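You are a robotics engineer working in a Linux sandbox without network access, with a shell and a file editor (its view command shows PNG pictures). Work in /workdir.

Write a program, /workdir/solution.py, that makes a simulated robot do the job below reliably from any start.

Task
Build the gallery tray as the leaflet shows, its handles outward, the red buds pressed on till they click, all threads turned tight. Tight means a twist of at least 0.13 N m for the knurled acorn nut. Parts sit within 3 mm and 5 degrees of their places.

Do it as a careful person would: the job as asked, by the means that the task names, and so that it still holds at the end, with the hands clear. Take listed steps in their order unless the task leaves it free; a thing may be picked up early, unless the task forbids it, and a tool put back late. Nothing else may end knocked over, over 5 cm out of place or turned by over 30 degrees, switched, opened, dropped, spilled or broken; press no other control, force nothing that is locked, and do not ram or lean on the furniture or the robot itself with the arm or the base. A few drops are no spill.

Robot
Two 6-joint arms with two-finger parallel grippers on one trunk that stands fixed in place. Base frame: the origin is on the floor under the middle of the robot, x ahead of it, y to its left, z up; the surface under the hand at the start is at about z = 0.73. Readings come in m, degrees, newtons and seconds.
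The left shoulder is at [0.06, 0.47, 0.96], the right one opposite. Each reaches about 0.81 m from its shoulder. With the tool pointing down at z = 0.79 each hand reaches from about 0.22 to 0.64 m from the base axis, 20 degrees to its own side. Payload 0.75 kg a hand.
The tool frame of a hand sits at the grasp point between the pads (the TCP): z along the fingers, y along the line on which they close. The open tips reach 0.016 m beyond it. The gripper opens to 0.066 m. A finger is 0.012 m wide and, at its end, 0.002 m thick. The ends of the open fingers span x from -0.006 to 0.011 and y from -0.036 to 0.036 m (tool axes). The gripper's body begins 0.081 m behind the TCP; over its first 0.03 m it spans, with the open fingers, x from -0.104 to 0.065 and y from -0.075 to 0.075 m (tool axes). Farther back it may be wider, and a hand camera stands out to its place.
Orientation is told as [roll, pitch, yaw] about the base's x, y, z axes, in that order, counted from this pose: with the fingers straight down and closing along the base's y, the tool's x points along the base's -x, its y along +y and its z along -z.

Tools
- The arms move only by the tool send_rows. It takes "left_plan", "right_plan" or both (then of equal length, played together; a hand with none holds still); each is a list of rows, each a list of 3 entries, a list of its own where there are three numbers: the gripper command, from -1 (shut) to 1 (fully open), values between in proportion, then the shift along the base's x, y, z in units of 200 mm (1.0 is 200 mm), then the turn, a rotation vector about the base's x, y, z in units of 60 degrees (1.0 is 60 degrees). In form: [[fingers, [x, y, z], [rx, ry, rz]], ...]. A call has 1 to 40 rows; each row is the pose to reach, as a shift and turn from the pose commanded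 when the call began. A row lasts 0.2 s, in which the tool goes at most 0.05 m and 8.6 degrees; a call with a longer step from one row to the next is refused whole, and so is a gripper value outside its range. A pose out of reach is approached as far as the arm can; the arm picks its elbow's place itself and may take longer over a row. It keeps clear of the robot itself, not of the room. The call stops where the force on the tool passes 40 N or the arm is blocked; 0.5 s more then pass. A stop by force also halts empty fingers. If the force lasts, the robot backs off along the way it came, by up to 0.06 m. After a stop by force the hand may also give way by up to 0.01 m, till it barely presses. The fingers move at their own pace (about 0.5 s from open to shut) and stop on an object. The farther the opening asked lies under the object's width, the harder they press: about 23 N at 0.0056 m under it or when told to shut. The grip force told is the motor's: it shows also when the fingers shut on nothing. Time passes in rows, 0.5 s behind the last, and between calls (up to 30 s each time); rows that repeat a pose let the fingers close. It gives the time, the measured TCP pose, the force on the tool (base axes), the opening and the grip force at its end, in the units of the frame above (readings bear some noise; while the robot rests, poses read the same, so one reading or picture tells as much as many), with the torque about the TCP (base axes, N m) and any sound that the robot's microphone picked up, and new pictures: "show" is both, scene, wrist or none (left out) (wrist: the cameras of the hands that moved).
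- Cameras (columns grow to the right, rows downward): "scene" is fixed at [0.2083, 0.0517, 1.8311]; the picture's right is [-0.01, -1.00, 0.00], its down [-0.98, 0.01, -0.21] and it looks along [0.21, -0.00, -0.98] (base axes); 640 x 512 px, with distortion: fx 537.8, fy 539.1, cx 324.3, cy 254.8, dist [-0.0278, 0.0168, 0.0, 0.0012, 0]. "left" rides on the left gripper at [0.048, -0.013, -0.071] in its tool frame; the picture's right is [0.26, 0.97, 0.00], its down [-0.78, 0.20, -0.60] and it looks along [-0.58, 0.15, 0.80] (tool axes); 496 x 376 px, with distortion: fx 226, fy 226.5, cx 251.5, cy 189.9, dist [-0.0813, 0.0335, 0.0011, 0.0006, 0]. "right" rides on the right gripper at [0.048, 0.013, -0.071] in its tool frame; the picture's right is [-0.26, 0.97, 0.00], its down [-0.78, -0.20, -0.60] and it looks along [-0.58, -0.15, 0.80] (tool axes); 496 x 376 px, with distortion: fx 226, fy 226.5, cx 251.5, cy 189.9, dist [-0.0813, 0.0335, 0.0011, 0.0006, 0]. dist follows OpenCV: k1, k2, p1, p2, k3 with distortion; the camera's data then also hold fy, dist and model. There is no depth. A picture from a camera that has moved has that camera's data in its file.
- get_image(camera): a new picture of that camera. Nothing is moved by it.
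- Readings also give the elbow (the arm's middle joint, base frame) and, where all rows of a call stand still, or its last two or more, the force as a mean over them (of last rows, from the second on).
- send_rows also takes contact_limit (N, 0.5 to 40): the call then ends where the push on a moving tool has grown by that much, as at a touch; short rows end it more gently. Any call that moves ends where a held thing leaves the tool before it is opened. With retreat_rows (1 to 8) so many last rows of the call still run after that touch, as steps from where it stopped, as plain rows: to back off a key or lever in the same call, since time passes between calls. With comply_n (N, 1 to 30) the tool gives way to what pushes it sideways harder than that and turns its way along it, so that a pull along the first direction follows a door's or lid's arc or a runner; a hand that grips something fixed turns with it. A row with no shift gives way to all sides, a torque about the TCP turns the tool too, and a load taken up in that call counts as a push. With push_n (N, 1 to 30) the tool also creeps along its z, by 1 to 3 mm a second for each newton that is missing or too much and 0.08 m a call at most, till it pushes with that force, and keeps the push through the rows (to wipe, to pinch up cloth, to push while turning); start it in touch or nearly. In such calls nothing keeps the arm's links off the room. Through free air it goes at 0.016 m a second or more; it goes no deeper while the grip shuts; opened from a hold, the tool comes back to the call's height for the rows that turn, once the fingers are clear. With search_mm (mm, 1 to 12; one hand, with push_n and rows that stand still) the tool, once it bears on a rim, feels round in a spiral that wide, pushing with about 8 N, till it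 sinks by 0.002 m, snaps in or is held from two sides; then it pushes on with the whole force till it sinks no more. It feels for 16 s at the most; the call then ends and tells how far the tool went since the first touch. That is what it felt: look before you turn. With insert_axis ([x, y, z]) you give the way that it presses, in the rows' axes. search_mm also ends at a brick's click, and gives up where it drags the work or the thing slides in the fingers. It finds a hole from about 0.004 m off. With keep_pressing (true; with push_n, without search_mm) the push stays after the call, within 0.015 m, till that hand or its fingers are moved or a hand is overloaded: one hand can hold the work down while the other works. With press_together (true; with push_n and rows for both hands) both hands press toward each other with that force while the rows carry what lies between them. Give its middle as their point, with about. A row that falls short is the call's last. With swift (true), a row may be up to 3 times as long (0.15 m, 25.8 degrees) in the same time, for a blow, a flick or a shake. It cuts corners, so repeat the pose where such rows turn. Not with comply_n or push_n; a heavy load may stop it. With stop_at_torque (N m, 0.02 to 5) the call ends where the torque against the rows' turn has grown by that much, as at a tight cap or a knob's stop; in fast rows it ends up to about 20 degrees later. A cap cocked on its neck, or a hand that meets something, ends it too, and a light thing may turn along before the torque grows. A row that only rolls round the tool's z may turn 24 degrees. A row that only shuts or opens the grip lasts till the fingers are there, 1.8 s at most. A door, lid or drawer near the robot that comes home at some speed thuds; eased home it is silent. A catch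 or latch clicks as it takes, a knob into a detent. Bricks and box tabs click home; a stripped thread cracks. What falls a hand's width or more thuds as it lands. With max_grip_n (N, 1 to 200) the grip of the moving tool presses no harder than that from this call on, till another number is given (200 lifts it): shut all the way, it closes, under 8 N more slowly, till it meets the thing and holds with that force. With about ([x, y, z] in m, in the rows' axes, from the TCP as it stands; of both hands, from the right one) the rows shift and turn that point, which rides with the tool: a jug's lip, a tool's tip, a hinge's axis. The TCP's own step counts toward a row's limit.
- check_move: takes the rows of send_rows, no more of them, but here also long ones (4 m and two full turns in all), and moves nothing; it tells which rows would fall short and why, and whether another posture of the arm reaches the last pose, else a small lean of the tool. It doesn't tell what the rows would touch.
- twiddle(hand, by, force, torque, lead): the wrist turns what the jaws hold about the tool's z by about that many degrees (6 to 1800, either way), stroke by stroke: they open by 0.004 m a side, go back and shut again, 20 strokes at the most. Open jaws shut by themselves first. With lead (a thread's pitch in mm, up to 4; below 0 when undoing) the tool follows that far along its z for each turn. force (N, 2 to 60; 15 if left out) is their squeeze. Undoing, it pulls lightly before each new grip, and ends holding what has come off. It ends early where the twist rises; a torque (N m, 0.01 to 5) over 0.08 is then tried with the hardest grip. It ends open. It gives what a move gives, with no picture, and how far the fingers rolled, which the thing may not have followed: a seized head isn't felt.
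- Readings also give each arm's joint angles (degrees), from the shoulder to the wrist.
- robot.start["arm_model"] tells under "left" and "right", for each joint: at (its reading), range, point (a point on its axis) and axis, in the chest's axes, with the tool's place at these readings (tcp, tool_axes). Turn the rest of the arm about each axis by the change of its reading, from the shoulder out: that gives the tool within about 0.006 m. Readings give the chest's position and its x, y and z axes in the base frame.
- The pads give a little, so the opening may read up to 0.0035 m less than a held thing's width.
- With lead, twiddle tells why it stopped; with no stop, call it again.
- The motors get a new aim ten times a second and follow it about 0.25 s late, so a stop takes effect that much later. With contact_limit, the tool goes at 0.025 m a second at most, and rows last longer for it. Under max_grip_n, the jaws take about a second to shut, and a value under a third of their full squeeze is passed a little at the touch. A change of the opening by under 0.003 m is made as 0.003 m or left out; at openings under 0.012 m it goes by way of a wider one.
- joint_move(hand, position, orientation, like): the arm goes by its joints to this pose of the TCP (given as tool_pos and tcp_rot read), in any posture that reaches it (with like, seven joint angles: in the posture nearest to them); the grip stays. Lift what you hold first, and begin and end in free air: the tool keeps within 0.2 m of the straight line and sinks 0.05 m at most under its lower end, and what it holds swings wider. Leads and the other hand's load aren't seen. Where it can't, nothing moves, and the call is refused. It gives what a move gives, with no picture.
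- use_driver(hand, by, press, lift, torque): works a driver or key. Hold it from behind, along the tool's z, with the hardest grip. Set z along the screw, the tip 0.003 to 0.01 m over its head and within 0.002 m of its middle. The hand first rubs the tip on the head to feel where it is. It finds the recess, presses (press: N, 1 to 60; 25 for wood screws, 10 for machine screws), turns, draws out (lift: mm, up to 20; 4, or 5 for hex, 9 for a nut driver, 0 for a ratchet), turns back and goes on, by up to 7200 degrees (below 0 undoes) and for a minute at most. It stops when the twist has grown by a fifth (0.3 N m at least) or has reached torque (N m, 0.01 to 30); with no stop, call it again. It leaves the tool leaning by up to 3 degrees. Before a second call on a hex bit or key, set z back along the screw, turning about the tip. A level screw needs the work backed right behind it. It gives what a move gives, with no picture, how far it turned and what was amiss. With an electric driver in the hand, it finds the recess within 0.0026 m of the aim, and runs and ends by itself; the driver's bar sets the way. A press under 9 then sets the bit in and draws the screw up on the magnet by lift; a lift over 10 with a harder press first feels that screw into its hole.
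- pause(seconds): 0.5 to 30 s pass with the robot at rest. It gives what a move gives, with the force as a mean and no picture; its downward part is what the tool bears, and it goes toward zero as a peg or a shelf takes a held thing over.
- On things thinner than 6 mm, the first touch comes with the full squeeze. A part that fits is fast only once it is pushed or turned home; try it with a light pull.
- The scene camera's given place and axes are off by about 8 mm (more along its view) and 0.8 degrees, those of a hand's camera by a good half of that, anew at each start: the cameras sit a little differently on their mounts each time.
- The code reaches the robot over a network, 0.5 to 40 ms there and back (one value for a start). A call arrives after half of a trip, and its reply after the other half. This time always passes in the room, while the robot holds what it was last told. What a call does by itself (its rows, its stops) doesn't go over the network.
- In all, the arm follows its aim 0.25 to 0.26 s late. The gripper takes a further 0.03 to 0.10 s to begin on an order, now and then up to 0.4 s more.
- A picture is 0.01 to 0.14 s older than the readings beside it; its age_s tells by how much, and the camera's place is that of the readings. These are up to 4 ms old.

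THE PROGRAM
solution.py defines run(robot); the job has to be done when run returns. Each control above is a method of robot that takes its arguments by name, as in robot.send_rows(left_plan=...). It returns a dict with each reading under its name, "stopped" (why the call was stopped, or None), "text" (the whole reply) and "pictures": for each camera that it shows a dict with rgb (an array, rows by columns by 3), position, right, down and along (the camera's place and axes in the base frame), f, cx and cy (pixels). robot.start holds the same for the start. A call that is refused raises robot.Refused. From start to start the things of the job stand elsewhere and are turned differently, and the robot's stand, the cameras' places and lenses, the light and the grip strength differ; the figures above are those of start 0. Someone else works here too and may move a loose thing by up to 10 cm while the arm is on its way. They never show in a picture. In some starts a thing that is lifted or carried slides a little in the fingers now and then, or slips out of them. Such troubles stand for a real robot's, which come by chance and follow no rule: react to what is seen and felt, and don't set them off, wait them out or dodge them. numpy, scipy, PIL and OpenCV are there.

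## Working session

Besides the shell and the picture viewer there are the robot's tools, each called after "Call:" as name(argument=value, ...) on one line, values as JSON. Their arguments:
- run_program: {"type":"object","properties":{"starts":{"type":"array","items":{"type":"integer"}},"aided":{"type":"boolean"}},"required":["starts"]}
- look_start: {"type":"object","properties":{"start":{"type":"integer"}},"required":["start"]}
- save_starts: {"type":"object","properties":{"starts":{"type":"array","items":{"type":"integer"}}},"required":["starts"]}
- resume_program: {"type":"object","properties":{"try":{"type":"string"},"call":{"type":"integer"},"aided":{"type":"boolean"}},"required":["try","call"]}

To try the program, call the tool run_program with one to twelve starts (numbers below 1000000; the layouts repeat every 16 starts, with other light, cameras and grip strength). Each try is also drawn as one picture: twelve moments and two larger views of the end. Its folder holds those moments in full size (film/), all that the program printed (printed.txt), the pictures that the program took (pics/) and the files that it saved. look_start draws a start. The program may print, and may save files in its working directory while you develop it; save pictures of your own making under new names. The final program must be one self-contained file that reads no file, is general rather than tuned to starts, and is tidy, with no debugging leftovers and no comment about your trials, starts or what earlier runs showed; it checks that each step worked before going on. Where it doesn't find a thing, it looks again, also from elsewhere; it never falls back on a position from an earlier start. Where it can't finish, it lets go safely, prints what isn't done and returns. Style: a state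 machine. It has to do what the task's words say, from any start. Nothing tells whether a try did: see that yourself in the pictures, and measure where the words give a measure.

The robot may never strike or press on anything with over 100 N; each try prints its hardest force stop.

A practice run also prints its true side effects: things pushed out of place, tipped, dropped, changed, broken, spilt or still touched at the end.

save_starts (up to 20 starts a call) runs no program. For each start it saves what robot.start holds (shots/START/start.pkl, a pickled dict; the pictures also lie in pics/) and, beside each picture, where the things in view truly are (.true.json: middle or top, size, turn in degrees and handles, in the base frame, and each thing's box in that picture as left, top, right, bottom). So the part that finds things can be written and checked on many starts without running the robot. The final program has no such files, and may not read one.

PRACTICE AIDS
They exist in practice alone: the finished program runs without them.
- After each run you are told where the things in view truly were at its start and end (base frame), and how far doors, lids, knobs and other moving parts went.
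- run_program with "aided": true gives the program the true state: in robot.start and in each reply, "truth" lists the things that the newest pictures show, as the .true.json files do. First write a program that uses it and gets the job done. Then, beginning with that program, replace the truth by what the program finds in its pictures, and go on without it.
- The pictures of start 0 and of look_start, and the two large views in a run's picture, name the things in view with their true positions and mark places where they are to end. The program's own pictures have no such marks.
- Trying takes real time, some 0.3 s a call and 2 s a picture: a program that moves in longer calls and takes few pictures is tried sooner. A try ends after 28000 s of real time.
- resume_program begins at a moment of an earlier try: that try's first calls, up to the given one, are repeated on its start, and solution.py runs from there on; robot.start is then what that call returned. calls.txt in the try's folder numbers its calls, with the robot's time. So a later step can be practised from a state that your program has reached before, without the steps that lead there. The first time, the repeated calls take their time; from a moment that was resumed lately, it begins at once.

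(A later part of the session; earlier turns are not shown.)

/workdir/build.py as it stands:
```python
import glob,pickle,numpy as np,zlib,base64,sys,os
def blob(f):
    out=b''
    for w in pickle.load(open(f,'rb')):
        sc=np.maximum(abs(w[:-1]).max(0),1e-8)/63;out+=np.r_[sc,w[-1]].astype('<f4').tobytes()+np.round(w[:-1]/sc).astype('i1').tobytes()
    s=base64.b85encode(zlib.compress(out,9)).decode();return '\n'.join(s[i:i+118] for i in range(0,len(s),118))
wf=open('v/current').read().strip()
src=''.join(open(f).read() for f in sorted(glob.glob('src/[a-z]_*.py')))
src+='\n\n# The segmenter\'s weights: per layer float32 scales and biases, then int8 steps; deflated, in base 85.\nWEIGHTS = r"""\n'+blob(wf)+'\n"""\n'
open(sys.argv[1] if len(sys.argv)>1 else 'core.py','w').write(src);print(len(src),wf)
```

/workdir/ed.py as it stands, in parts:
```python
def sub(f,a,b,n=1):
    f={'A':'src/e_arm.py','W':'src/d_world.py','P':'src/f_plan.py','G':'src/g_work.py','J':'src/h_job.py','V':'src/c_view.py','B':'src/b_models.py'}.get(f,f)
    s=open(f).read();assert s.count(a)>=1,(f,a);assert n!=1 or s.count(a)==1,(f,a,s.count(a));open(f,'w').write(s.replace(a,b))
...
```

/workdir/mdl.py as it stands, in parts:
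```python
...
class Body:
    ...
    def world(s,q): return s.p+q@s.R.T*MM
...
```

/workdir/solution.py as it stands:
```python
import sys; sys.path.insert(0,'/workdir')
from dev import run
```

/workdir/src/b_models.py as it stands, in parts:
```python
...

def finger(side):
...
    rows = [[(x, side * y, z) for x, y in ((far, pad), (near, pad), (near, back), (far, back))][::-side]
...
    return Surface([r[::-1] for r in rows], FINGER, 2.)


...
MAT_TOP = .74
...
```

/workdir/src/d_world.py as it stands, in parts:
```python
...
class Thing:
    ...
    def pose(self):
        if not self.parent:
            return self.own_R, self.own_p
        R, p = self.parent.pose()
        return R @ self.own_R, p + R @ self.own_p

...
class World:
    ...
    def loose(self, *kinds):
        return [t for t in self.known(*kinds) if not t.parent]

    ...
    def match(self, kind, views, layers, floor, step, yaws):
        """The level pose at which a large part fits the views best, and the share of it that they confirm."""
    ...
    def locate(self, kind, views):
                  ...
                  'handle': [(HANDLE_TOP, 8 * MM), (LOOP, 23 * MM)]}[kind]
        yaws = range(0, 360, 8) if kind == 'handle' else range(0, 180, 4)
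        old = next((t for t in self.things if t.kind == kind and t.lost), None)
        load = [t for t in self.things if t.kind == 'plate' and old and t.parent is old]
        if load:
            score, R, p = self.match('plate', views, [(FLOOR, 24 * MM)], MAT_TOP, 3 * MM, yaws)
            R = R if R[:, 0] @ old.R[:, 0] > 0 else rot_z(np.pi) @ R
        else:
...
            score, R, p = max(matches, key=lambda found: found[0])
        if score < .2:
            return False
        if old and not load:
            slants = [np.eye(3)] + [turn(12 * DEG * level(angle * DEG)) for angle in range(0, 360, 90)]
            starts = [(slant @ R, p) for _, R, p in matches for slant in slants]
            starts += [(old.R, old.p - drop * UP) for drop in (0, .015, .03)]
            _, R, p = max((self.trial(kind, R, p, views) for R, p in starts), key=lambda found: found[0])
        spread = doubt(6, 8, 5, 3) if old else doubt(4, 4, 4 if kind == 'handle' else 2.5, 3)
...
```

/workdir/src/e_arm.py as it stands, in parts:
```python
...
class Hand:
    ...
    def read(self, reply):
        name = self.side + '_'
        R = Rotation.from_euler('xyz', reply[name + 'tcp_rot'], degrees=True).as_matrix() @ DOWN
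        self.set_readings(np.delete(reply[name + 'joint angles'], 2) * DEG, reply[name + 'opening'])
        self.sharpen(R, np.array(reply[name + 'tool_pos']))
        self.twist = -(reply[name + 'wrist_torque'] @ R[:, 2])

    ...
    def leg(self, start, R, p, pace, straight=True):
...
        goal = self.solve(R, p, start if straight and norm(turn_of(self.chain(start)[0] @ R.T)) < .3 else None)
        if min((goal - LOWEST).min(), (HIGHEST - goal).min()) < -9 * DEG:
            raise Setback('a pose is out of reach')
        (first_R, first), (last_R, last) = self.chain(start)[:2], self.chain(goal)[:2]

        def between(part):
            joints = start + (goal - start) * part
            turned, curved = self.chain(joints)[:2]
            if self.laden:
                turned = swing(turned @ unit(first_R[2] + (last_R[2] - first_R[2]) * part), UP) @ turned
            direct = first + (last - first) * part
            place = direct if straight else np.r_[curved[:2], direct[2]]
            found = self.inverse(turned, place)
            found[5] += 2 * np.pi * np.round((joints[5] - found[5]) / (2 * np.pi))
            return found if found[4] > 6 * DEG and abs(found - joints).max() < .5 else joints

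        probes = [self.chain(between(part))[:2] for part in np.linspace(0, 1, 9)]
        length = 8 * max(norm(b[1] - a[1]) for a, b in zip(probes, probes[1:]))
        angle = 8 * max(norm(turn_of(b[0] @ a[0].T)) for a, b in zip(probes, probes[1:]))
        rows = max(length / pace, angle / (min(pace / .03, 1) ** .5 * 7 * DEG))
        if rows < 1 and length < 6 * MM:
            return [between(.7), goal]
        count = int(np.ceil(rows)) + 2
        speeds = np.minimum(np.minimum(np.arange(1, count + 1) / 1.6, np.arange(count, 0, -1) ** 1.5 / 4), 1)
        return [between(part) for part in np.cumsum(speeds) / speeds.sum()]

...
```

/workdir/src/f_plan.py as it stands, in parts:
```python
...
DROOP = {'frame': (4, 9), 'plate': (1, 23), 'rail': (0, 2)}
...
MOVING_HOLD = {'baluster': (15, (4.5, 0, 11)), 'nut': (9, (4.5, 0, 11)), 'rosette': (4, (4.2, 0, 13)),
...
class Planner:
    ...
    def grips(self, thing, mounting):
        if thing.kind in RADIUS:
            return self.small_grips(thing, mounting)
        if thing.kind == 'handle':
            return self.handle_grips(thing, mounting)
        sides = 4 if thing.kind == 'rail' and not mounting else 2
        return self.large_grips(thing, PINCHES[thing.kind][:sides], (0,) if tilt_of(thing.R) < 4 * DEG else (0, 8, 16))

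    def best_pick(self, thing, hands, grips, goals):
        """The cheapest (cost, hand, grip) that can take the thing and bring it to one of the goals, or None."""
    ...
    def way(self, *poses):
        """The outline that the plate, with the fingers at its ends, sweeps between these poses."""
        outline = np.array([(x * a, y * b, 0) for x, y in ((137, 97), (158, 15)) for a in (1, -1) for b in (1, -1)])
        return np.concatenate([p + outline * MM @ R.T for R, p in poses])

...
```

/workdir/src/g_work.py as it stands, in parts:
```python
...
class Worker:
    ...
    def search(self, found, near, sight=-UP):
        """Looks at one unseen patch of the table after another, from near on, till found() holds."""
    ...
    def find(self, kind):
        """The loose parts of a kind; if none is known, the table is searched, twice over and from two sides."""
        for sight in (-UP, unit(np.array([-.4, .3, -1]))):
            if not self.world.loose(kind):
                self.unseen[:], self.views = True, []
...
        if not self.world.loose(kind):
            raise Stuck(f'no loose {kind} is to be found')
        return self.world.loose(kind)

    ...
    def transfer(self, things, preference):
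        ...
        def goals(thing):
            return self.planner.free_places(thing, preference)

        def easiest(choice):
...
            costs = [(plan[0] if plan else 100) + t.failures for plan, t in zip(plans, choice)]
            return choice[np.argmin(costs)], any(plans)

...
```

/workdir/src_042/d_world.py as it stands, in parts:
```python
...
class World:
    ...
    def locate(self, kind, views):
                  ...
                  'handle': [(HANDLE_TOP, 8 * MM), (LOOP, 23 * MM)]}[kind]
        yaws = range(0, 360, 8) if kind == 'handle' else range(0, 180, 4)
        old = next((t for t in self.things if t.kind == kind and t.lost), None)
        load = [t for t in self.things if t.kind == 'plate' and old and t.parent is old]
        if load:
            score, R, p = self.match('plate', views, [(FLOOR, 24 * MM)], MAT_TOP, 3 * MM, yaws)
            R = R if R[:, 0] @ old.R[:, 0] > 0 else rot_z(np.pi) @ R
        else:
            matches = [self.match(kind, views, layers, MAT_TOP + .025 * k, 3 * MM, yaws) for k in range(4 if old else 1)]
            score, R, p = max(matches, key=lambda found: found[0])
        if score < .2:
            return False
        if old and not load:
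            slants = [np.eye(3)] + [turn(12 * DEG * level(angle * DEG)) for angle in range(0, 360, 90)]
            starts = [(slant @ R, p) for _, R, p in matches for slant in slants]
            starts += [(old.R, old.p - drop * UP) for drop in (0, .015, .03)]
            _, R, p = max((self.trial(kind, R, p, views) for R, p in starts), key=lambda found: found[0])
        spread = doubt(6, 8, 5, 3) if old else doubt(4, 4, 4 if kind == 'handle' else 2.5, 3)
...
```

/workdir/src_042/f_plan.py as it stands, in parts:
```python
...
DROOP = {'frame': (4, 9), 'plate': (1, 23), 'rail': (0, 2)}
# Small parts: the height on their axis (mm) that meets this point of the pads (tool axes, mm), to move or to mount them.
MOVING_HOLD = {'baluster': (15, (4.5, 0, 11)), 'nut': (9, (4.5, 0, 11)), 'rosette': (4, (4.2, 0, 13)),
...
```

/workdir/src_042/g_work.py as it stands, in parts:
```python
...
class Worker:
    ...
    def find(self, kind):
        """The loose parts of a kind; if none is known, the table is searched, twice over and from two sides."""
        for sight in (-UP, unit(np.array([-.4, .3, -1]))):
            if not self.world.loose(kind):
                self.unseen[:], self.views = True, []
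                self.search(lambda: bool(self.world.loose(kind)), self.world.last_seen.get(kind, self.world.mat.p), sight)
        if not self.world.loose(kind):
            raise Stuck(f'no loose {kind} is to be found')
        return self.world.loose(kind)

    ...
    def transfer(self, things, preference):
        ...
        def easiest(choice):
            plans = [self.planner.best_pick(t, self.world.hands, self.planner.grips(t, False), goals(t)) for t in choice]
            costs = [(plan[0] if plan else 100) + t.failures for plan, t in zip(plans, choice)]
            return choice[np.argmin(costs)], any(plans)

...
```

```bash
cd /workdir; cat src/a_geom.py; cat src/c_view.py
```

```text
import base64
import zlib
from collections import Counter, namedtuple
from contextlib import contextmanager
from itertools import product

import cv2
import numpy as np
from scipy.spatial.transform import Rotation

MM = 1e-3
DEG = np.pi / 180
UP = np.array([0., 0., 1.])


# ---------------------------------------------------------------- geometry

def unit(v):
    return v / np.maximum(np.linalg.norm(v, axis=-1, keepdims=True), 1e-12)


def norm(v):
    return float(np.linalg.norm(v))


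def turn(vector):
    """Rotation matrix of a rotation vector."""
    return cv2.Rodrigues(np.asarray(vector, float))[0]


def turn_of(R):
    """Rotation vector of a rotation matrix."""
    return Rotation.from_matrix(R).as_rotvec()


def rot_y(a):
    c, s = np.cos(a), np.sin(a)
    return np.array([[c, 0, s], [0, 1, 0], [-s, 0, c]])


def rot_z(a):
    c, s = np.cos(a), np.sin(a)
    return np.array([[c, -s, 0], [s, c, 0], [0, 0, 1]])


def skew(v):
    return np.array([[0, -v[2], v[1]], [v[2], 0, -v[0]], [-v[1], v[0], 0]])


def swing(a, b):
    """The smallest rotation that takes direction a to direction b."""
    axis = np.cross(a, b)
    if norm(axis) < 1e-9:
        axis = np.cross(a, [.6, .48, .64]) * 1e-9
    return turn(unit(axis) * np.arctan2(norm(axis), a @ b))


def heading(v):
    return np.arctan2(v[1], v[0])


def level(angle):
    """The level direction with this heading."""
    return np.array([np.cos(angle), np.sin(angle), 0.])


def tilt_of(R):
    return np.arccos(np.clip(R[2, 2], -1, 1))


# ---------------------------------------------------------------- pictures

class Segmenter:
    """A small U-net that scores every second pixel of a hand camera's picture for each class."""

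    WIDTHS = (24, 40, 56, 72)
    DOWN_BLOCKS = (1, 1, 1, 3)
    UP_BLOCKS = (1, 2, 2)

    def __init__(self):
        widths, sizes = self.WIDTHS, [(4, 3, self.WIDTHS[0])]
        for stage, width in enumerate(widths):
            sizes += [(2, widths[stage - 1], width)] * (stage > 0) + [(3, width, width)] * self.DOWN_BLOCKS[stage]
        for stage in (2, 1, 0):
            sizes += [(1, widths[stage + 1], widths[stage])]
            sizes += [(3, widths[stage], widths[stage])] * self.UP_BLOCKS[stage]
        sizes += [(1, widths[0], 32), (1, 32, HOLE + 1)]
        data, at, self.layers = zlib.decompress(base64.b85decode(''.join(WEIGHTS.split()))), 0, []
        for size, inputs, outputs in sizes:
            scale, bias = np.frombuffer(data, '<f4', 2 * outputs, at).reshape(2, -1)
            steps = np.frombuffer(data, 'i1', size * size * inputs * outputs, at + 8 * outputs)
            at += 8 * outputs + len(steps)
            self.layers.append((size, steps.reshape(-1, outputs) * scale, bias))

    def __call__(self, rgb):
        layers = iter(self.layers)

        def convolve(x, rectify=True):
            size, weights, bias = next(layers)
            stride = 2 - size % 2
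            margin = (size - stride) // 2
            x = np.pad(np.maximum(x, 0) if rectify else x, ((margin, margin), (margin, margin), (0, 0)))
            windows = np.lib.stride_tricks.sliding_window_view(x, (size, size), (0, 1))[::stride, ::stride]
            rows = windows.transpose(0, 1, 3, 4, 2).reshape(-1, len(weights))
            return (rows @ weights + bias).reshape(*windows.shape[:2], -1)

        height, width = rgb.shape[:2]
        x = convolve(np.pad(rgb, ((0, -height % 16), (0, -width % 16), (0, 0)), 'edge').astype('f4') / 64 - 1.7, False)
        skips = []
        for stage, blocks in enumerate(self.DOWN_BLOCKS):
            if stage:
                x = convolve(x)
            for _ in range(blocks):
                x = x + convolve(x)
            skips.append(x)
        for stage in (2, 1, 0):
            x = convolve(x).repeat(2, 0).repeat(2, 1) + skips[stage]
            for _ in range(self.UP_BLOCKS[stage]):
                x = x + convolve(x)
        return convolve(convolve(x))[:height // 2, :width // 2]


# The bright metal parts look much alike, so they make one group more, for where it's certain which is meant.
GROUPS = [CLASSES[kind] + [HOLE] * (kind in RADIUS) for kind in COUNT] + [BRIGHT]


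class Outline:
    """Points on the visible outline of a model, with the picture's normal outward and the class on either side.

    On a part's silhouette, all of its classes count as one group; the groups are numbered after the classes.
    """

    def __init__(self, points, normals, classes, beyond, weights):
        self.points, self.normals, self.classes, self.beyond, self.weights = points, normals, classes, beyond, weights


class View:
    """One picture of a hand camera as class maps of half its size. R and eye are the camera's believed pose."""

    def __init__(self, hand, picture, scores):
        self.hand, self.joints, self.opening = hand, hand.joints.copy(), hand.opening
        self.focal = np.array([picture['f'], picture.get('fy', picture['f'])])
        self.centre = np.array([picture['cx'], picture['cy']])
        self.lens = np.array(picture.get('dist', np.zeros(5)), float)
        self.size = np.array(picture['rgb'].shape[1::-1])
        scores = np.ascontiguousarray(scores.transpose(2, 0, 1))
        self.labels, top = scores.argmax(0), scores.max(0)
        second = np.where(scores == top, -99, scores).max(0)
        margins = list(scores - np.where(scores == top, second, top))
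        for group in GROUPS:
            own = np.isin(range(len(scores)), group)
            margins.append(scores[own].max(0) - scores[~own].max(0))
        self.margins = np.concatenate(margins)
        self.chances = np.exp(np.maximum(scores - top, -30))
        self.chances /= self.chances.sum(0)
        self.R, self.eye = np.eye(3), np.zeros(3)

    def project(self, points):
        seen = (points - self.eye) @ self.R
        x, y = np.moveaxis(seen[..., :2] / np.maximum(seen[..., 2:], 1e-3), -1, 0)
        r2 = np.minimum(x * x + y * y, 4)
        k1, k2, p1, p2, _ = self.lens
        gain = 1 + r2 * (k1 + r2 * k2)
        return self.centre + self.focal * np.stack([x * gain + 2 * p1 * x * y + p2 * (r2 + 2 * x * x),
                                                    y * gain + 2 * p2 * x * y + p1 * (r2 + 2 * y * y)], -1)

    def rays(self, pixels):
        matrix = np.array([[self.focal[0], 0, self.centre[0]], [0, self.focal[1], self.centre[1]], [0, 0, 1]])
        flat = cv2.undistortPointsIter(np.asarray(pixels, float).reshape(-1, 1, 2), matrix, self.lens, None, None,
                                       (cv2.TERM_CRITERIA_COUNT, 10, 0)).reshape(-1, 2)
        return unit(np.c_[flat, np.ones(len(flat))]) @ self.R.T

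    def shows(self, points, border=3):
        pixels, ahead = self.project(points), (points - self.eye) @ self.R[:, 2]
        inside = ((pixels > border) & (pixels < self.size - 1 - border)).all(-1)
        return inside & (ahead > np.maximum(.02, .5 * np.linalg.norm(points - self.eye, axis=-1)))

    def label_at(self, pixels):
        cells = np.clip((pixels + .5) / 2, 0, self.size // 2 - 1).astype(int)
        return self.labels[cells[..., 1], cells[..., 0]]

    def misses(self, points):
        """Whether these points lie near and in plain view, above the gripper, with nothing there but the ground."""
        pixels = self.project(points)
        plain = self.shows(points) & (pixels[:, 1] < self.size[1] / 2) & (norm(points[0] - self.eye) < .28)
        return np.mean(plain & np.isin(self.label_at(pixels), (OTHER, MAT, FLOOR))) > .75

    def outline(self, model, others, reach, certain):
        """The part of a model's outline that is in the picture, within reach (m) and hidden by nothing."""
        kind, R, p = model
        edges = [s.outline((self.eye - p) @ R) for s in SHAPES[kind]]
        own = np.concatenate([s.points[e] for s, e in zip(SHAPES[kind], edges)])
        spans = np.concatenate([s.spans[e] for s, e in zip(SHAPES[kind], edges)])
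        points = own @ R.T + p
        distance = np.linalg.norm(points - self.eye, axis=1)
        keep = self.shows(points) & (distance < reach)
        if kind.startswith('finger'):
            keep &= own[:, 2] > -12 * MM
        if keep.sum() < 6:
            return None
        own, points, distance = own[keep], points[keep], distance[keep]
        pixels = self.project(points)
        along = (self.project(points + spans[keep] @ R.T / 100) - pixels) * 100
        normals = unit(along[:, ::-1] * [1, -1])
        sides = np.stack([pixels - .5 * normals, pixels + .5 * normals], 1)
        far, classes, which = (a.reshape(-1, 2) for a in cast([model] + others, self.eye, self.rays(sides)))
        flip = (which[:, 1] == 0) & ((which[:, 0] != 0) | (classes[:, 0] == HOLE) | (far[:, 1] < far[:, 0] - 4 * MM))
        normals[flip], classes[flip], which[flip] = -normals[flip], classes[flip, ::-1], which[flip, ::-1]
        keep = (which[:, 0] == 0) & (classes[:, 0] != classes[:, 1]) & (far.min(1) > distance - 4 * MM)
        if not kind.startswith('finger'):
            keep &= (self.label_at(pixels + 2 * normals) != FINGER) | (which[:, 1] == 0) | (classes[:, 1] == FINGER)
            keep &= self.label_at(pixels - 2 * normals) != FINGER
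        if kind == 'mat':
            keep &= (self.label_at(pixels + 2 * normals) <= MAT) & (self.label_at(pixels - 2 * normals) <= MAT)
        weights = np.minimum(np.linalg.norm(along, axis=1) / 3, 1.5)
        if weights[keep].sum() < 5:
            return None
        inner = classes[:, 0]
        if kind in COUNT:
            inner = np.where(np.isin(classes, CLASSES[kind] + [HOLE]).all(1) | (inner == HOLE), inner,
                             HOLE + 1 + list(COUNT).index(kind))
            inner[certain & np.isin(classes[:, 0], BRIGHT[:-1]) & ~np.isin(classes[:, 1], BRIGHT)] = HOLE + len(GROUPS)
        return Outline(own[keep], normals[keep], inner[keep], classes[keep, 1], weights[keep])

    def borders(self, pixels, outline, reach):
        """How far along each normal, within reach (pixels), the inner class ends; nan where it doesn't."""
        steps = np.arange(-np.ceil(reach.max()), np.ceil(reach.max()) + 1)
        probes = pixels[:, None] + steps[:, None] * outline.normals[:, None]
        cells = np.clip((probes - .5) / 2, 0, self.size // 2 - 1).astype('f4')
        cells[..., 1] += outline.classes[:, None] * len(self.labels)
        margin = cv2.remap(self.margins, cells, None, cv2.INTER_LINEAR)
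        ends = (margin[:, :-1] > 0) & (margin[:, 1:] <= 0)
        offsets = steps[:-1] + margin[:, :-1] / np.maximum(margin[:, :-1] - margin[:, 1:], 1e-6)
        offsets = np.where(ends & (abs(offsets) < reach[:, None]), offsets, np.inf)
        offsets = offsets[np.arange(len(pixels)), abs(offsets).argmin(1)]
        past = pixels + (np.nan_to_num(offsets, posinf=0) + 1.5)[:, None] * outline.normals
        beyond = self.label_at(past)
        covered = (beyond == FINGER) & (outline.beyond != FINGER) & (outline.classes != FINGER)
        covered |= (outline.classes == MAT) & (beyond != OTHER)
        return np.where(np.isfinite(offsets) & ~covered, offsets, np.nan)


class Fit:
    """A model moved, within its doubt (6 x 6), till its outline lies on the borders of the picture's classes.

    share is how much of the outline then agrees, present how much of it shows the model's classes at all,
    strain how far the move goes against the doubt; information and pull describe the measurement.
    """

    def __init__(self, view, model, doubt, others, reach=.5, certain=False):
        kind, self.R, self.p = model
        self.shift, self.size, self.share, self.present, self.strain = np.zeros(6), 0., 0., 0., 0.
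        self.bare, self.taken = 0., False
        prior = np.diag([0.] * 6 + [1 / .2 ** 2] + [1 / .12 ** 2] * 2)
        prior[:6, :6] = np.linalg.inv(doubt)
        outline, moved = None, np.inf
        for stage in range(8):
            if moved > 1:
                outline, moved = view.outline((kind, self.R, self.p), others, reach, certain), 0
            if outline is None:
                self.size = 0.
                return
            points = outline.points @ self.R.T + self.p
            pixels = view.project(points)
            slope = ((view.project(points + 1e-5 * np.eye(3)[:, None]) - pixels) * outline.normals).sum(-1).T / 1e-5
            J = np.c_[slope, np.cross(points - self.p, slope), np.ones(len(points)), outline.normals]
            spread = np.sqrt(((J[:, :6] @ doubt) * J[:, :6]).sum(1))
            close = max(1.3, .85 * MM * view.focal[0] / np.linalg.norm(points - view.eye, axis=1).mean())
            least = 1.2 + close
            search = np.maximum(np.minimum(3 * spread + 2, 60) * .55 ** stage, least)
            offsets = view.borders(pixels, outline, search)
            found, offsets, step = np.isfinite(offsets), np.nan_to_num(offsets), np.zeros(9)
            for _ in range(4):
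                miss = offsets - J @ step
                weights = found * outline.weights / (.16 * search) ** 2 / (1 + (miss / (.3 * search)) ** 2) / 2
                H, b = J.T @ (J * weights[:, None]), J.T @ (weights * offsets)
                step = np.linalg.solve(H + prior, b - prior[:, :6] @ self.shift)
            b += H[:, :6] @ self.shift
            self.shift += step[:6]
            self.p, self.R = model[2] + self.shift[:3], turn(self.shift[3:]) @ model[1]
            change = abs(J[:, :6] @ step[:6]).max()
            moved += change
            if search.max() <= least and change < .5:
                break
        self.size = outline.weights.sum()
        self.share = outline.weights @ (found & (abs(offsets - J @ step) < close)) / self.size
        inner = view.label_at(pixels - 1.5 * outline.normals)
        alike = np.isin(inner, BRIGHT) & (outline.classes == HOLE + len(GROUPS))
        self.present = outline.weights @ (alike | np.isin(inner, CLASSES[kind] + [HOLE])) / self.size
        self.bare = outline.weights @ np.isin(inner, (OTHER, MAT)) / self.size
        self.strain = self.shift @ prior[:6, :6] @ self.shift
        blur = H[:6, 6:] @ np.linalg.inv((H + prior)[6:, 6:])
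        H, b = H[:6, :6] - blur @ H[6:, :6], b[:6] - blur @ b[6:]
        floor = np.linalg.inv(np.eye(6) + H @ np.diag([(.08 * MM) ** 2] * 3 + [(.04 * DEG) ** 2] * 3))
        self.information, self.pull = floor @ H, floor @ b
```

```bash
cd /workdir; cat > e5.py <<'E'
from ed import *
sub(B,"""def finger(side):
    rows = [[(x, side * y, z) for x, y in ((far, pad), (near, pad), (near, back), (far, back))][::-side]
            for z, far, near, pad, back in ((-25, -15.7, 17, 4.1, 19.9), (16.2, -.72, 9.1, 0, 2.05), (16.2, 4, 4, 1, 1))]
""","""def finger(side):
    sections = (-25, -15.7, 17, 4.1, 19.9), (16.2, -.72, 9.1, 0, 2.05), (16.2, 4, 4, 1, 1)
    rows = [[(x, side * y, z) for x, y in ((far, pad), (near, pad), (near, back), (far, back))][::-side]
            for z, far, near, pad, back in sections]
""")
sub(W,"""            matches = [self.match(kind, views, layers, MAT_TOP + .025 * k, 3 * MM, yaws) for k in range(4 if old else 1)]
""","""            floors = MAT_TOP + .025 * np.arange(4 if old else 1)
            matches = [self.match(kind, views, layers, floor, 3 * MM, yaws) for floor in floors]
""")
sub(A,"""The joint readings, row by row, from start to a pose; pace is in m a row. A heavy part doesn't tip on the way.""","""The joint readings, row by row (pace: m a row), from start to a pose. A heavy part is kept from tipping.""")
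sub(P,"# Small parts: the height on their axis (mm) that meets this point of the pads (tool axes, mm), to move or to mount them.","# Small parts: the height on their axis that meets this point of the pads (tool axes, mm), to move or to mount them.")
sub(G,"""                self.search(lambda: bool(self.world.loose(kind)), self.world.last_seen.get(kind, self.world.mat.p), sight)
""","""                near = self.world.last_seen.get(kind, self.world.mat.p)
                self.search(lambda: bool(self.world.loose(kind)), near, sight)
""")
sub(G,"""            plans = [self.planner.best_pick(t, self.world.hands, self.planner.grips(t, False), goals(t)) for t in choice]
""","""            hands, planner = self.world.hands, self.planner
            plans = [planner.best_pick(t, hands, planner.grips(t, False), goals(t)) for t in choice]
""")
E
python e5.py; awk 'length>120{print FILENAME":"FNR": "$0}' src/*.py; grep -n "axis\[2\]) <" src/f_plan.py; python build.py; sed -n 1,166p src/b_models.py
```

```text
242:        if abs(axis[2]) < .65 and thing.kind != 'rosette':
392:            lying = swing(axis, level(heading(axis if abs(axis[2]) < .7 else -approach * axis[2])))
455044 v/w9.pkl


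# ---------------------------------------------------------------- the parts' shapes

(OTHER, FINGER, MAT, FRAME_TOP, FRAME_SIDE, STUD, FLOOR, RIM, RAIL_TOP, RAIL_SIDE, HANDLE_TOP, HANDLE_SIDE, LOOP,
 BALUSTER_SIDE, BALUSTER_END, ROSETTE_FACE, ROSETTE_SIDE, NUT_SIDE, NUT_BASE, NUT_DOME, BUD_SIDE, BUD_BASE,
 HOLE) = range(23)


class Surface:
    """A skin of quads over rows of points (mm), with a picture class for each band between two rows."""

    def __init__(self, rows, classes, spacing=3.):
        rows = np.array(rows, float) * MM
        bands, around = rows.shape[0] - 1, rows.shape[1]
        ahead = np.roll(rows, -1, 1)
        self.quads = np.stack([rows[:-1], ahead[:-1], ahead[1:], rows[1:]], 2).reshape(-1, 4, 3)
        self.normals = unit(np.cross(self.quads[:, 2] - self.quads[:, 0], self.quads[:, 3] - self.quads[:, 1]))
        self.offsets = (self.normals * self.quads.mean(1)).sum(1)
        self.classes = np.repeat(np.broadcast_to(classes, bands), around)
        self.centre = (rows.min((0, 1)) + rows.max((0, 1))) / 2
        self.radius = np.linalg.norm(rows - self.centre, axis=2).max()
        face = np.arange(bands * around).reshape(bands, around)
        rim = np.pad(face, ((1, 1), (0, 0)), constant_values=-1)
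        sides = np.c_[np.r_[rim[:-1].ravel(), face.ravel()], np.r_[rim[1:].ravel(), np.roll(face, 1, 1).ravel()]]
        starts = np.r_[rows.reshape(-1, 3), rows[:-1].reshape(-1, 3)]
        spans = np.r_[ahead.reshape(-1, 3), rows[1:].reshape(-1, 3)] - starts
        pieces = np.ceil(np.linalg.norm(spans, axis=1) / (spacing * MM) - 1e-6).astype(int)
        edge = np.repeat(np.arange(len(spans)), pieces)
        rank = np.arange(len(edge)) - np.repeat(np.cumsum(pieces) - pieces, pieces)
        self.spans = spans[edge] / pieces[edge, None]
        self.points = starts[edge] + self.spans * (rank[:, None] + .5)
        self.sides = sides[edge]

    def outline(self, eye):
        """Which edge pieces are a silhouette or a border between classes from this eye."""
        shown = np.r_[np.where(self.normals @ eye > self.offsets + 1e-7, self.classes, -1), -1][self.sides]
        return shown[:, 0] != shown[:, 1]

    def cast(self, eye, rays):
        """The rays that meet the surface, with the distance and the class of each."""
        to = self.centre - eye
        reach = to @ to - self.radius ** 2
        near = np.flatnonzero(rays @ to > np.sqrt(reach)) if reach > 0 else np.arange(len(rays))
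        height = self.offsets - self.normals @ eye
        front = np.flatnonzero(height < -1e-7)
        if not len(near) or not len(front):
            return near[:0], np.zeros(0), near[:0]
        corners = self.quads[front] - eye
        walls = np.cross(corners, np.roll(corners, -1, 1)).astype('f4')
        picked = rays[near].astype('f4')
        inside = picked @ walls[:, 0].T <= 1e-12
        for k in (1, 2, 3):
            inside &= picked @ walls[:, k].T <= 1e-12
        ray, face = np.nonzero(inside)
        ray, face = near[ray], front[face]
        distance = height[face] / np.minimum((rays[ray] * self.normals[face]).sum(1), -1e-9)
        order = np.argsort(-distance)
        return ray[order], distance[order], self.classes[face[order]]


def lathe(profile, classes, at=(0, 0), around=24):
    """A solid of revolution from (radius, height) pairs that run from below, round the outside, to the top."""
    angles = np.arange(around) * 2 * np.pi / around
    grow = 1 + (1 - np.cos(np.pi / around)) * 2 / 3
    return Surface([np.c_[at[0] + grow * r * np.cos(angles), at[1] + grow * r * np.sin(angles), np.full(around, z)]
                    for r, z in profile], classes)


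def hole(radius, height, at=(0, 0), down=False):
    return lathe([(0, height - .05), (radius, height - .05)] if down else [(radius, height + .05), (0, height + .05)],
                 HOLE, at, 12)


def slab(profile, classes, spacing=3.):
    """The like of a lathe for rounded oblongs: (half length, half width, corner radius, height)."""
    quarter = np.repeat(np.arange(4), 5)
    angles = (quarter + np.tile(np.linspace(0, 1, 5), 4)) * np.pi / 2
    sx, sy = np.array([1, -1, -1, 1])[quarter], np.array([1, 1, -1, -1])[quarter]
    return Surface([np.c_[sx * (a - r) + r * np.cos(angles), sy * (b - r) + r * np.sin(angles), np.full(20, z)]
                    for a, b, r, z in profile], classes, spacing)


def band(outer, inner, low, high, side, top):
    return slab([(*outer, low), (*outer, high), (*inner, high), (*inner, low)], [side, top, side])


def tube(path, radii):
    path = np.array(path, float)
    along = unit(np.gradient(path, axis=0))
    across = unit(np.cross(along[0], along[len(path) // 2]))
    angles = np.arange(10)[:, None] * np.pi / 5
    return Surface([p + r * (np.cos(angles) * across + np.sin(angles) * np.cross(t, across))
                    for p, t, r in zip(path, along, radii)], LOOP)


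def finger(side):
    sections = (-25, -15.7, 17, 4.1, 19.9), (16.2, -.72, 9.1, 0, 2.05), (16.2, 4, 4, 1, 1)
    rows = [[(x, side * y, z) for x, y in ((far, pad), (near, pad), (near, back), (far, back))][::-side]
            for z, far, near, pad, back in sections]
    return Surface([r[::-1] for r in rows], FINGER, 2.)


CORNER_STUDS = [(112, 45), (-112, 45), (-112, -45), (112, -45)]
MIDDLE_STUDS = [(0, 72), (0, -72)]
STUDS = CORNER_STUDS + MIDDLE_STUDS
HALF_LOOP = [(2.2, 26.9, 6.6), (16.3, 25.7, 15.4), (26.9, 19.2, 23.1), (32.1, 11.3, 26.1)]
LOOP_APEX = (34.6, 0, 27.5)
HALF_BALUSTER = [(0, 0), (8.58, 0), (8.58, 2.5), (5.67, 5.2), (7.64, 10)]
SHAPES = {
    'mat': [slab([(435.4, 160.3, .1, 0), (0, 0, 0, 0)], MAT, 6.)],
    'frame': [band((120.2, 80.2, 12.3), (103.8, 63.8, 5.8), 14.5, 22, FRAME_SIDE, FRAME_TOP)]
    + [lathe([(2.7, 22), (2.7, 66.2), (2.93, 66.5), (2.93, 76.8), (2, 78), (0, 78)], STUD, at, 12)
       for at in CORNER_STUDS]
    + [lathe([(2.6, 22), (2.6, 74.4), (1.5, 75.6), (0, 75.6)], STUD, at, 12) for at in MIDDLE_STUDS]
    + [lathe([(4.7, 0), (8.2, 3), (9.4, 6), (8.2, 9), (5.7, 14.5)], FRAME_SIDE, (x, y), 12)
       for x in (109, -109) for y in (69, -69)],
    'plate': [slab([(132.6, 92.5, 4.9, 0), (132.6, 92.5, 4.9, 14), (130.5, 90.4, 2.8, 14), (130.5, 90.4, 2.8, 2.5),
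                    (0, 0, 0, 2.5)], [RIM, RIM, RIM, FLOOR])] + [hole(3.5, 2.5, at) for at in STUDS],
    'rail': [band((124.85, 79.1, 10.5), (104.4, 64.5, 5), 0, 8, RAIL_SIDE, RAIL_TOP)]
    + [hole(3.4, 8, at) for at in STUDS],
    'handle': [slab([(0, 0, 0, 0), (9.6, 55.1, 8, 0), (9.6, 55.1, 8, 8), (0, 0, 0, 8)],
                    [HANDLE_TOP, HANDLE_SIDE, HANDLE_TOP]),
               tube(HALF_LOOP + [LOOP_APEX] + [(x, -y, z) for x, y, z in HALF_LOOP[::-1]],
                    [2.9, 3.4, 3.5, 3.9, 4.5, 3.9, 3.5, 3.4, 2.9])]
    + [hole(3.5, z, (0, y), down=not z) for y in (45, -45) for z in (0, 8)],
    'baluster': [lathe(HALF_BALUSTER + [(7.9, 15)] + [(r, 30 - z) for r, z in HALF_BALUSTER[::-1]],
                       [BALUSTER_END] + [BALUSTER_SIDE] * 8 + [BALUSTER_END]), hole(3.9, 30), hole(3.9, 0, down=True)],
    'rosette': [lathe([(0, 0), (11.8, 0), (11.8, 8), (0, 8)], [ROSETTE_FACE, ROSETTE_SIDE, ROSETTE_FACE]),
                hole(3.9, 8), hole(3.9, 0, down=True)],
    'nut': [lathe([(0, 0), (9.1, 0), (9.1, 14.2), (7, 14.2), (5.6, 19.5), (3.6, 22.5), (0, 24.1)],
                  [NUT_BASE, NUT_SIDE] + [NUT_DOME] * 4), hole(4, 0, down=True)],
    'bud': [lathe([(0, 0), (7.4, 0), (7.9, 4), (7.6, 9), (6.1, 14), (2.9, 18), (0, 20.2)], [BUD_BASE] + [BUD_SIDE] * 5),
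            hole(3.6, 0, down=True)],
    'finger+': [finger(1)],
    'finger-': [finger(-1)],
}
CLASSES = {kind: sorted({int(c) for s in shape for c in s.classes} - {HOLE}) for kind, shape in SHAPES.items()}
CLOUDS = {kind: np.concatenate([s.points for s in shape]) for kind, shape in SHAPES.items()}
BRIGHT = list(range(HANDLE_TOP, BUD_SIDE)) + [HOLE]
COUNT = {'frame': 1, 'plate': 1, 'rail': 1, 'handle': 2, 'baluster': 6, 'nut': 4, 'rosette': 2, 'bud': 2}
LARGE = ('plate', 'rail', 'frame', 'handle')
RADIUS = {'baluster': 8.5 * MM, 'nut': 9.1 * MM, 'rosette': 12 * MM, 'bud': 7.9 * MM}
HEIGHT = {'baluster': 30 * MM, 'nut': 24 * MM, 'rosette': 8 * MM, 'bud': 20 * MM}
RESTING_TILTS = {'baluster': (90,), 'nut': (90, 122), 'rosette': (22, 43, 90), 'bud': (90, 125, 180)}
# A handle rests on its bar, leans on its loop, lies on either edge of its bar or lies upside down.
RESTING_ROLLS = (0, 41, 90, -90, -151)
MIDDLE = {'handle': np.array([8, 0, 10]) * MM, **{kind: UP * height / 2 for kind, height in HEIGHT.items()}}
FEET = {kind: np.array([(x * a, y * b, 0) for a in (1, -1) for b in (1, -1)]) * MM for kind, x, y in (
    ('frame', 111, 71), ('plate', 25, 25), ('handle', 9, 12), ('baluster', 4, 4), ('nut', 4, 4), ('rosette', 4, 4),
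    ('bud', 4, 4))}
TABLE_TOP = .73
MAT_TOP = .74
BOARD = np.array([438, 164]) * MM


def cast(models, eye, rays):
    """For each ray the distance, class and index of the nearest of the models (kind, R, p) that it meets."""
    distance, classes, which = np.full(len(rays), 9.), np.zeros(len(rays), int), np.full(len(rays), -1)
    for index, (kind, R, p) in enumerate(models):
        own_eye, own_rays = (eye - p) @ R, rays @ R
        for surface in SHAPES[kind]:
            ray, far, met = surface.cast(own_eye, own_rays)
            nearer = far < distance[ray]
            ray = ray[nearer]
            distance[ray], classes[ray], which[ray] = far[nearer], met[nearer], index
```

```bash
cd /workdir && ls && python build.py && ls -la core.py && cat mall.sh && wc -l src/*.py
```

```text
__pycache__
arm.py
base0.py
bd.py
buds.py
build.py
cfg.json
cm2.py
cm3.py
core.py
d1.py
d2.py
d3.py
dev.py
ds
dv.py
e1.py
e2.py
e3.py
e4.py
e5.py
ed.py
efit.py
ev.py
ex.py
fg.py
fi.py
fing0.py
g0.py
hist.py
inj.py
j1.py
j2.py
j3.py
j4.py
kin.py
l1.py
l2.py
l3.py
l4.py
l5.py
lab.py
lab.sh
lay.py
mall.sh
mc.py
mdl.py
mk
mklay.py
mock.py
mont.py
nw.py
o1.py
o2.py
pics
plan.py
rp.py
rr.py
runs
sg.py
sg2.py
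sg3.py
shots
shp.py
sl.py
solution.py
src
src.bak1
src.bak2
src.bak3
src_038
src_040
src_042
src_bak1
start0
stub.py
sv.py
t1.py
t10.py
t11.py
t12.py
t13.py
t2.py
t3.py
t4.py
t5.py
t6.py
t7.py
t8.py
t9.py
th.py
tl.py
train.py
trc
tru.py
tt
v
xcm.py
xp.py
455044 v/w9.pkl
-rw-r--r-- 1 agent agent 455044 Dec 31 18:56 core.py
#!/bin/bash
# mock on layouts given (default all), two at a time
L=${@:-$(seq 16 31)}; echo $L | tr ' ' '\n' | CFG='{"steps":0}' xargs -P2 -I{} sh -c 'python mock.py {} > mk/o{}.txt 2>&1'
for i in $L; do cat mk/o$i.txt | grep -v "^\[\]\|The tray is built\|(call" | cut -c1-200 | head -${N:-12}; done
    68 src/a_geom.py
   167 src/b_models.py
   227 src/c_view.py
   484 src/d_world.py
   359 src/e_arm.py
   556 src/f_plan.py
   549 src/g_work.py
   361 src/h_job.py
  2771 total
```

```bash
cd /workdir && time ./mall.sh 16 27 && python build.py solution.py && ls -la solution.py && python -c "import ast;ast.parse(open('solution.py').read())"
```

```text
# 16
  MOCK 288 hand in floor -0.005326199136421184
  MOCK 820 left hits frame -1.6
  MOCK 820 left hits bud -3.8
  MOCK 821 left hits bud -2.9
  MOCK 833 hand in floor -0.0025884132576162733
  MOCK 866 left hits bud -1.7
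state done calls 881 sim 1282s real 103s cpu 100s setbacks 0
# 27
  MOCK 86 left hits frame -11.0
  MOCK 87 left hits frame -8.2
  MOCK 262 hand in floor -0.004551152273042813
state done calls 845 sim 1228s real 90s cpu 87s setbacks 0
455044 v/w9.pkl
-rw-r--r-- 1 agent agent 455044 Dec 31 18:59 solution.py
real	1m43.734s
user	3m7.882s
sys	0m1.085s
```

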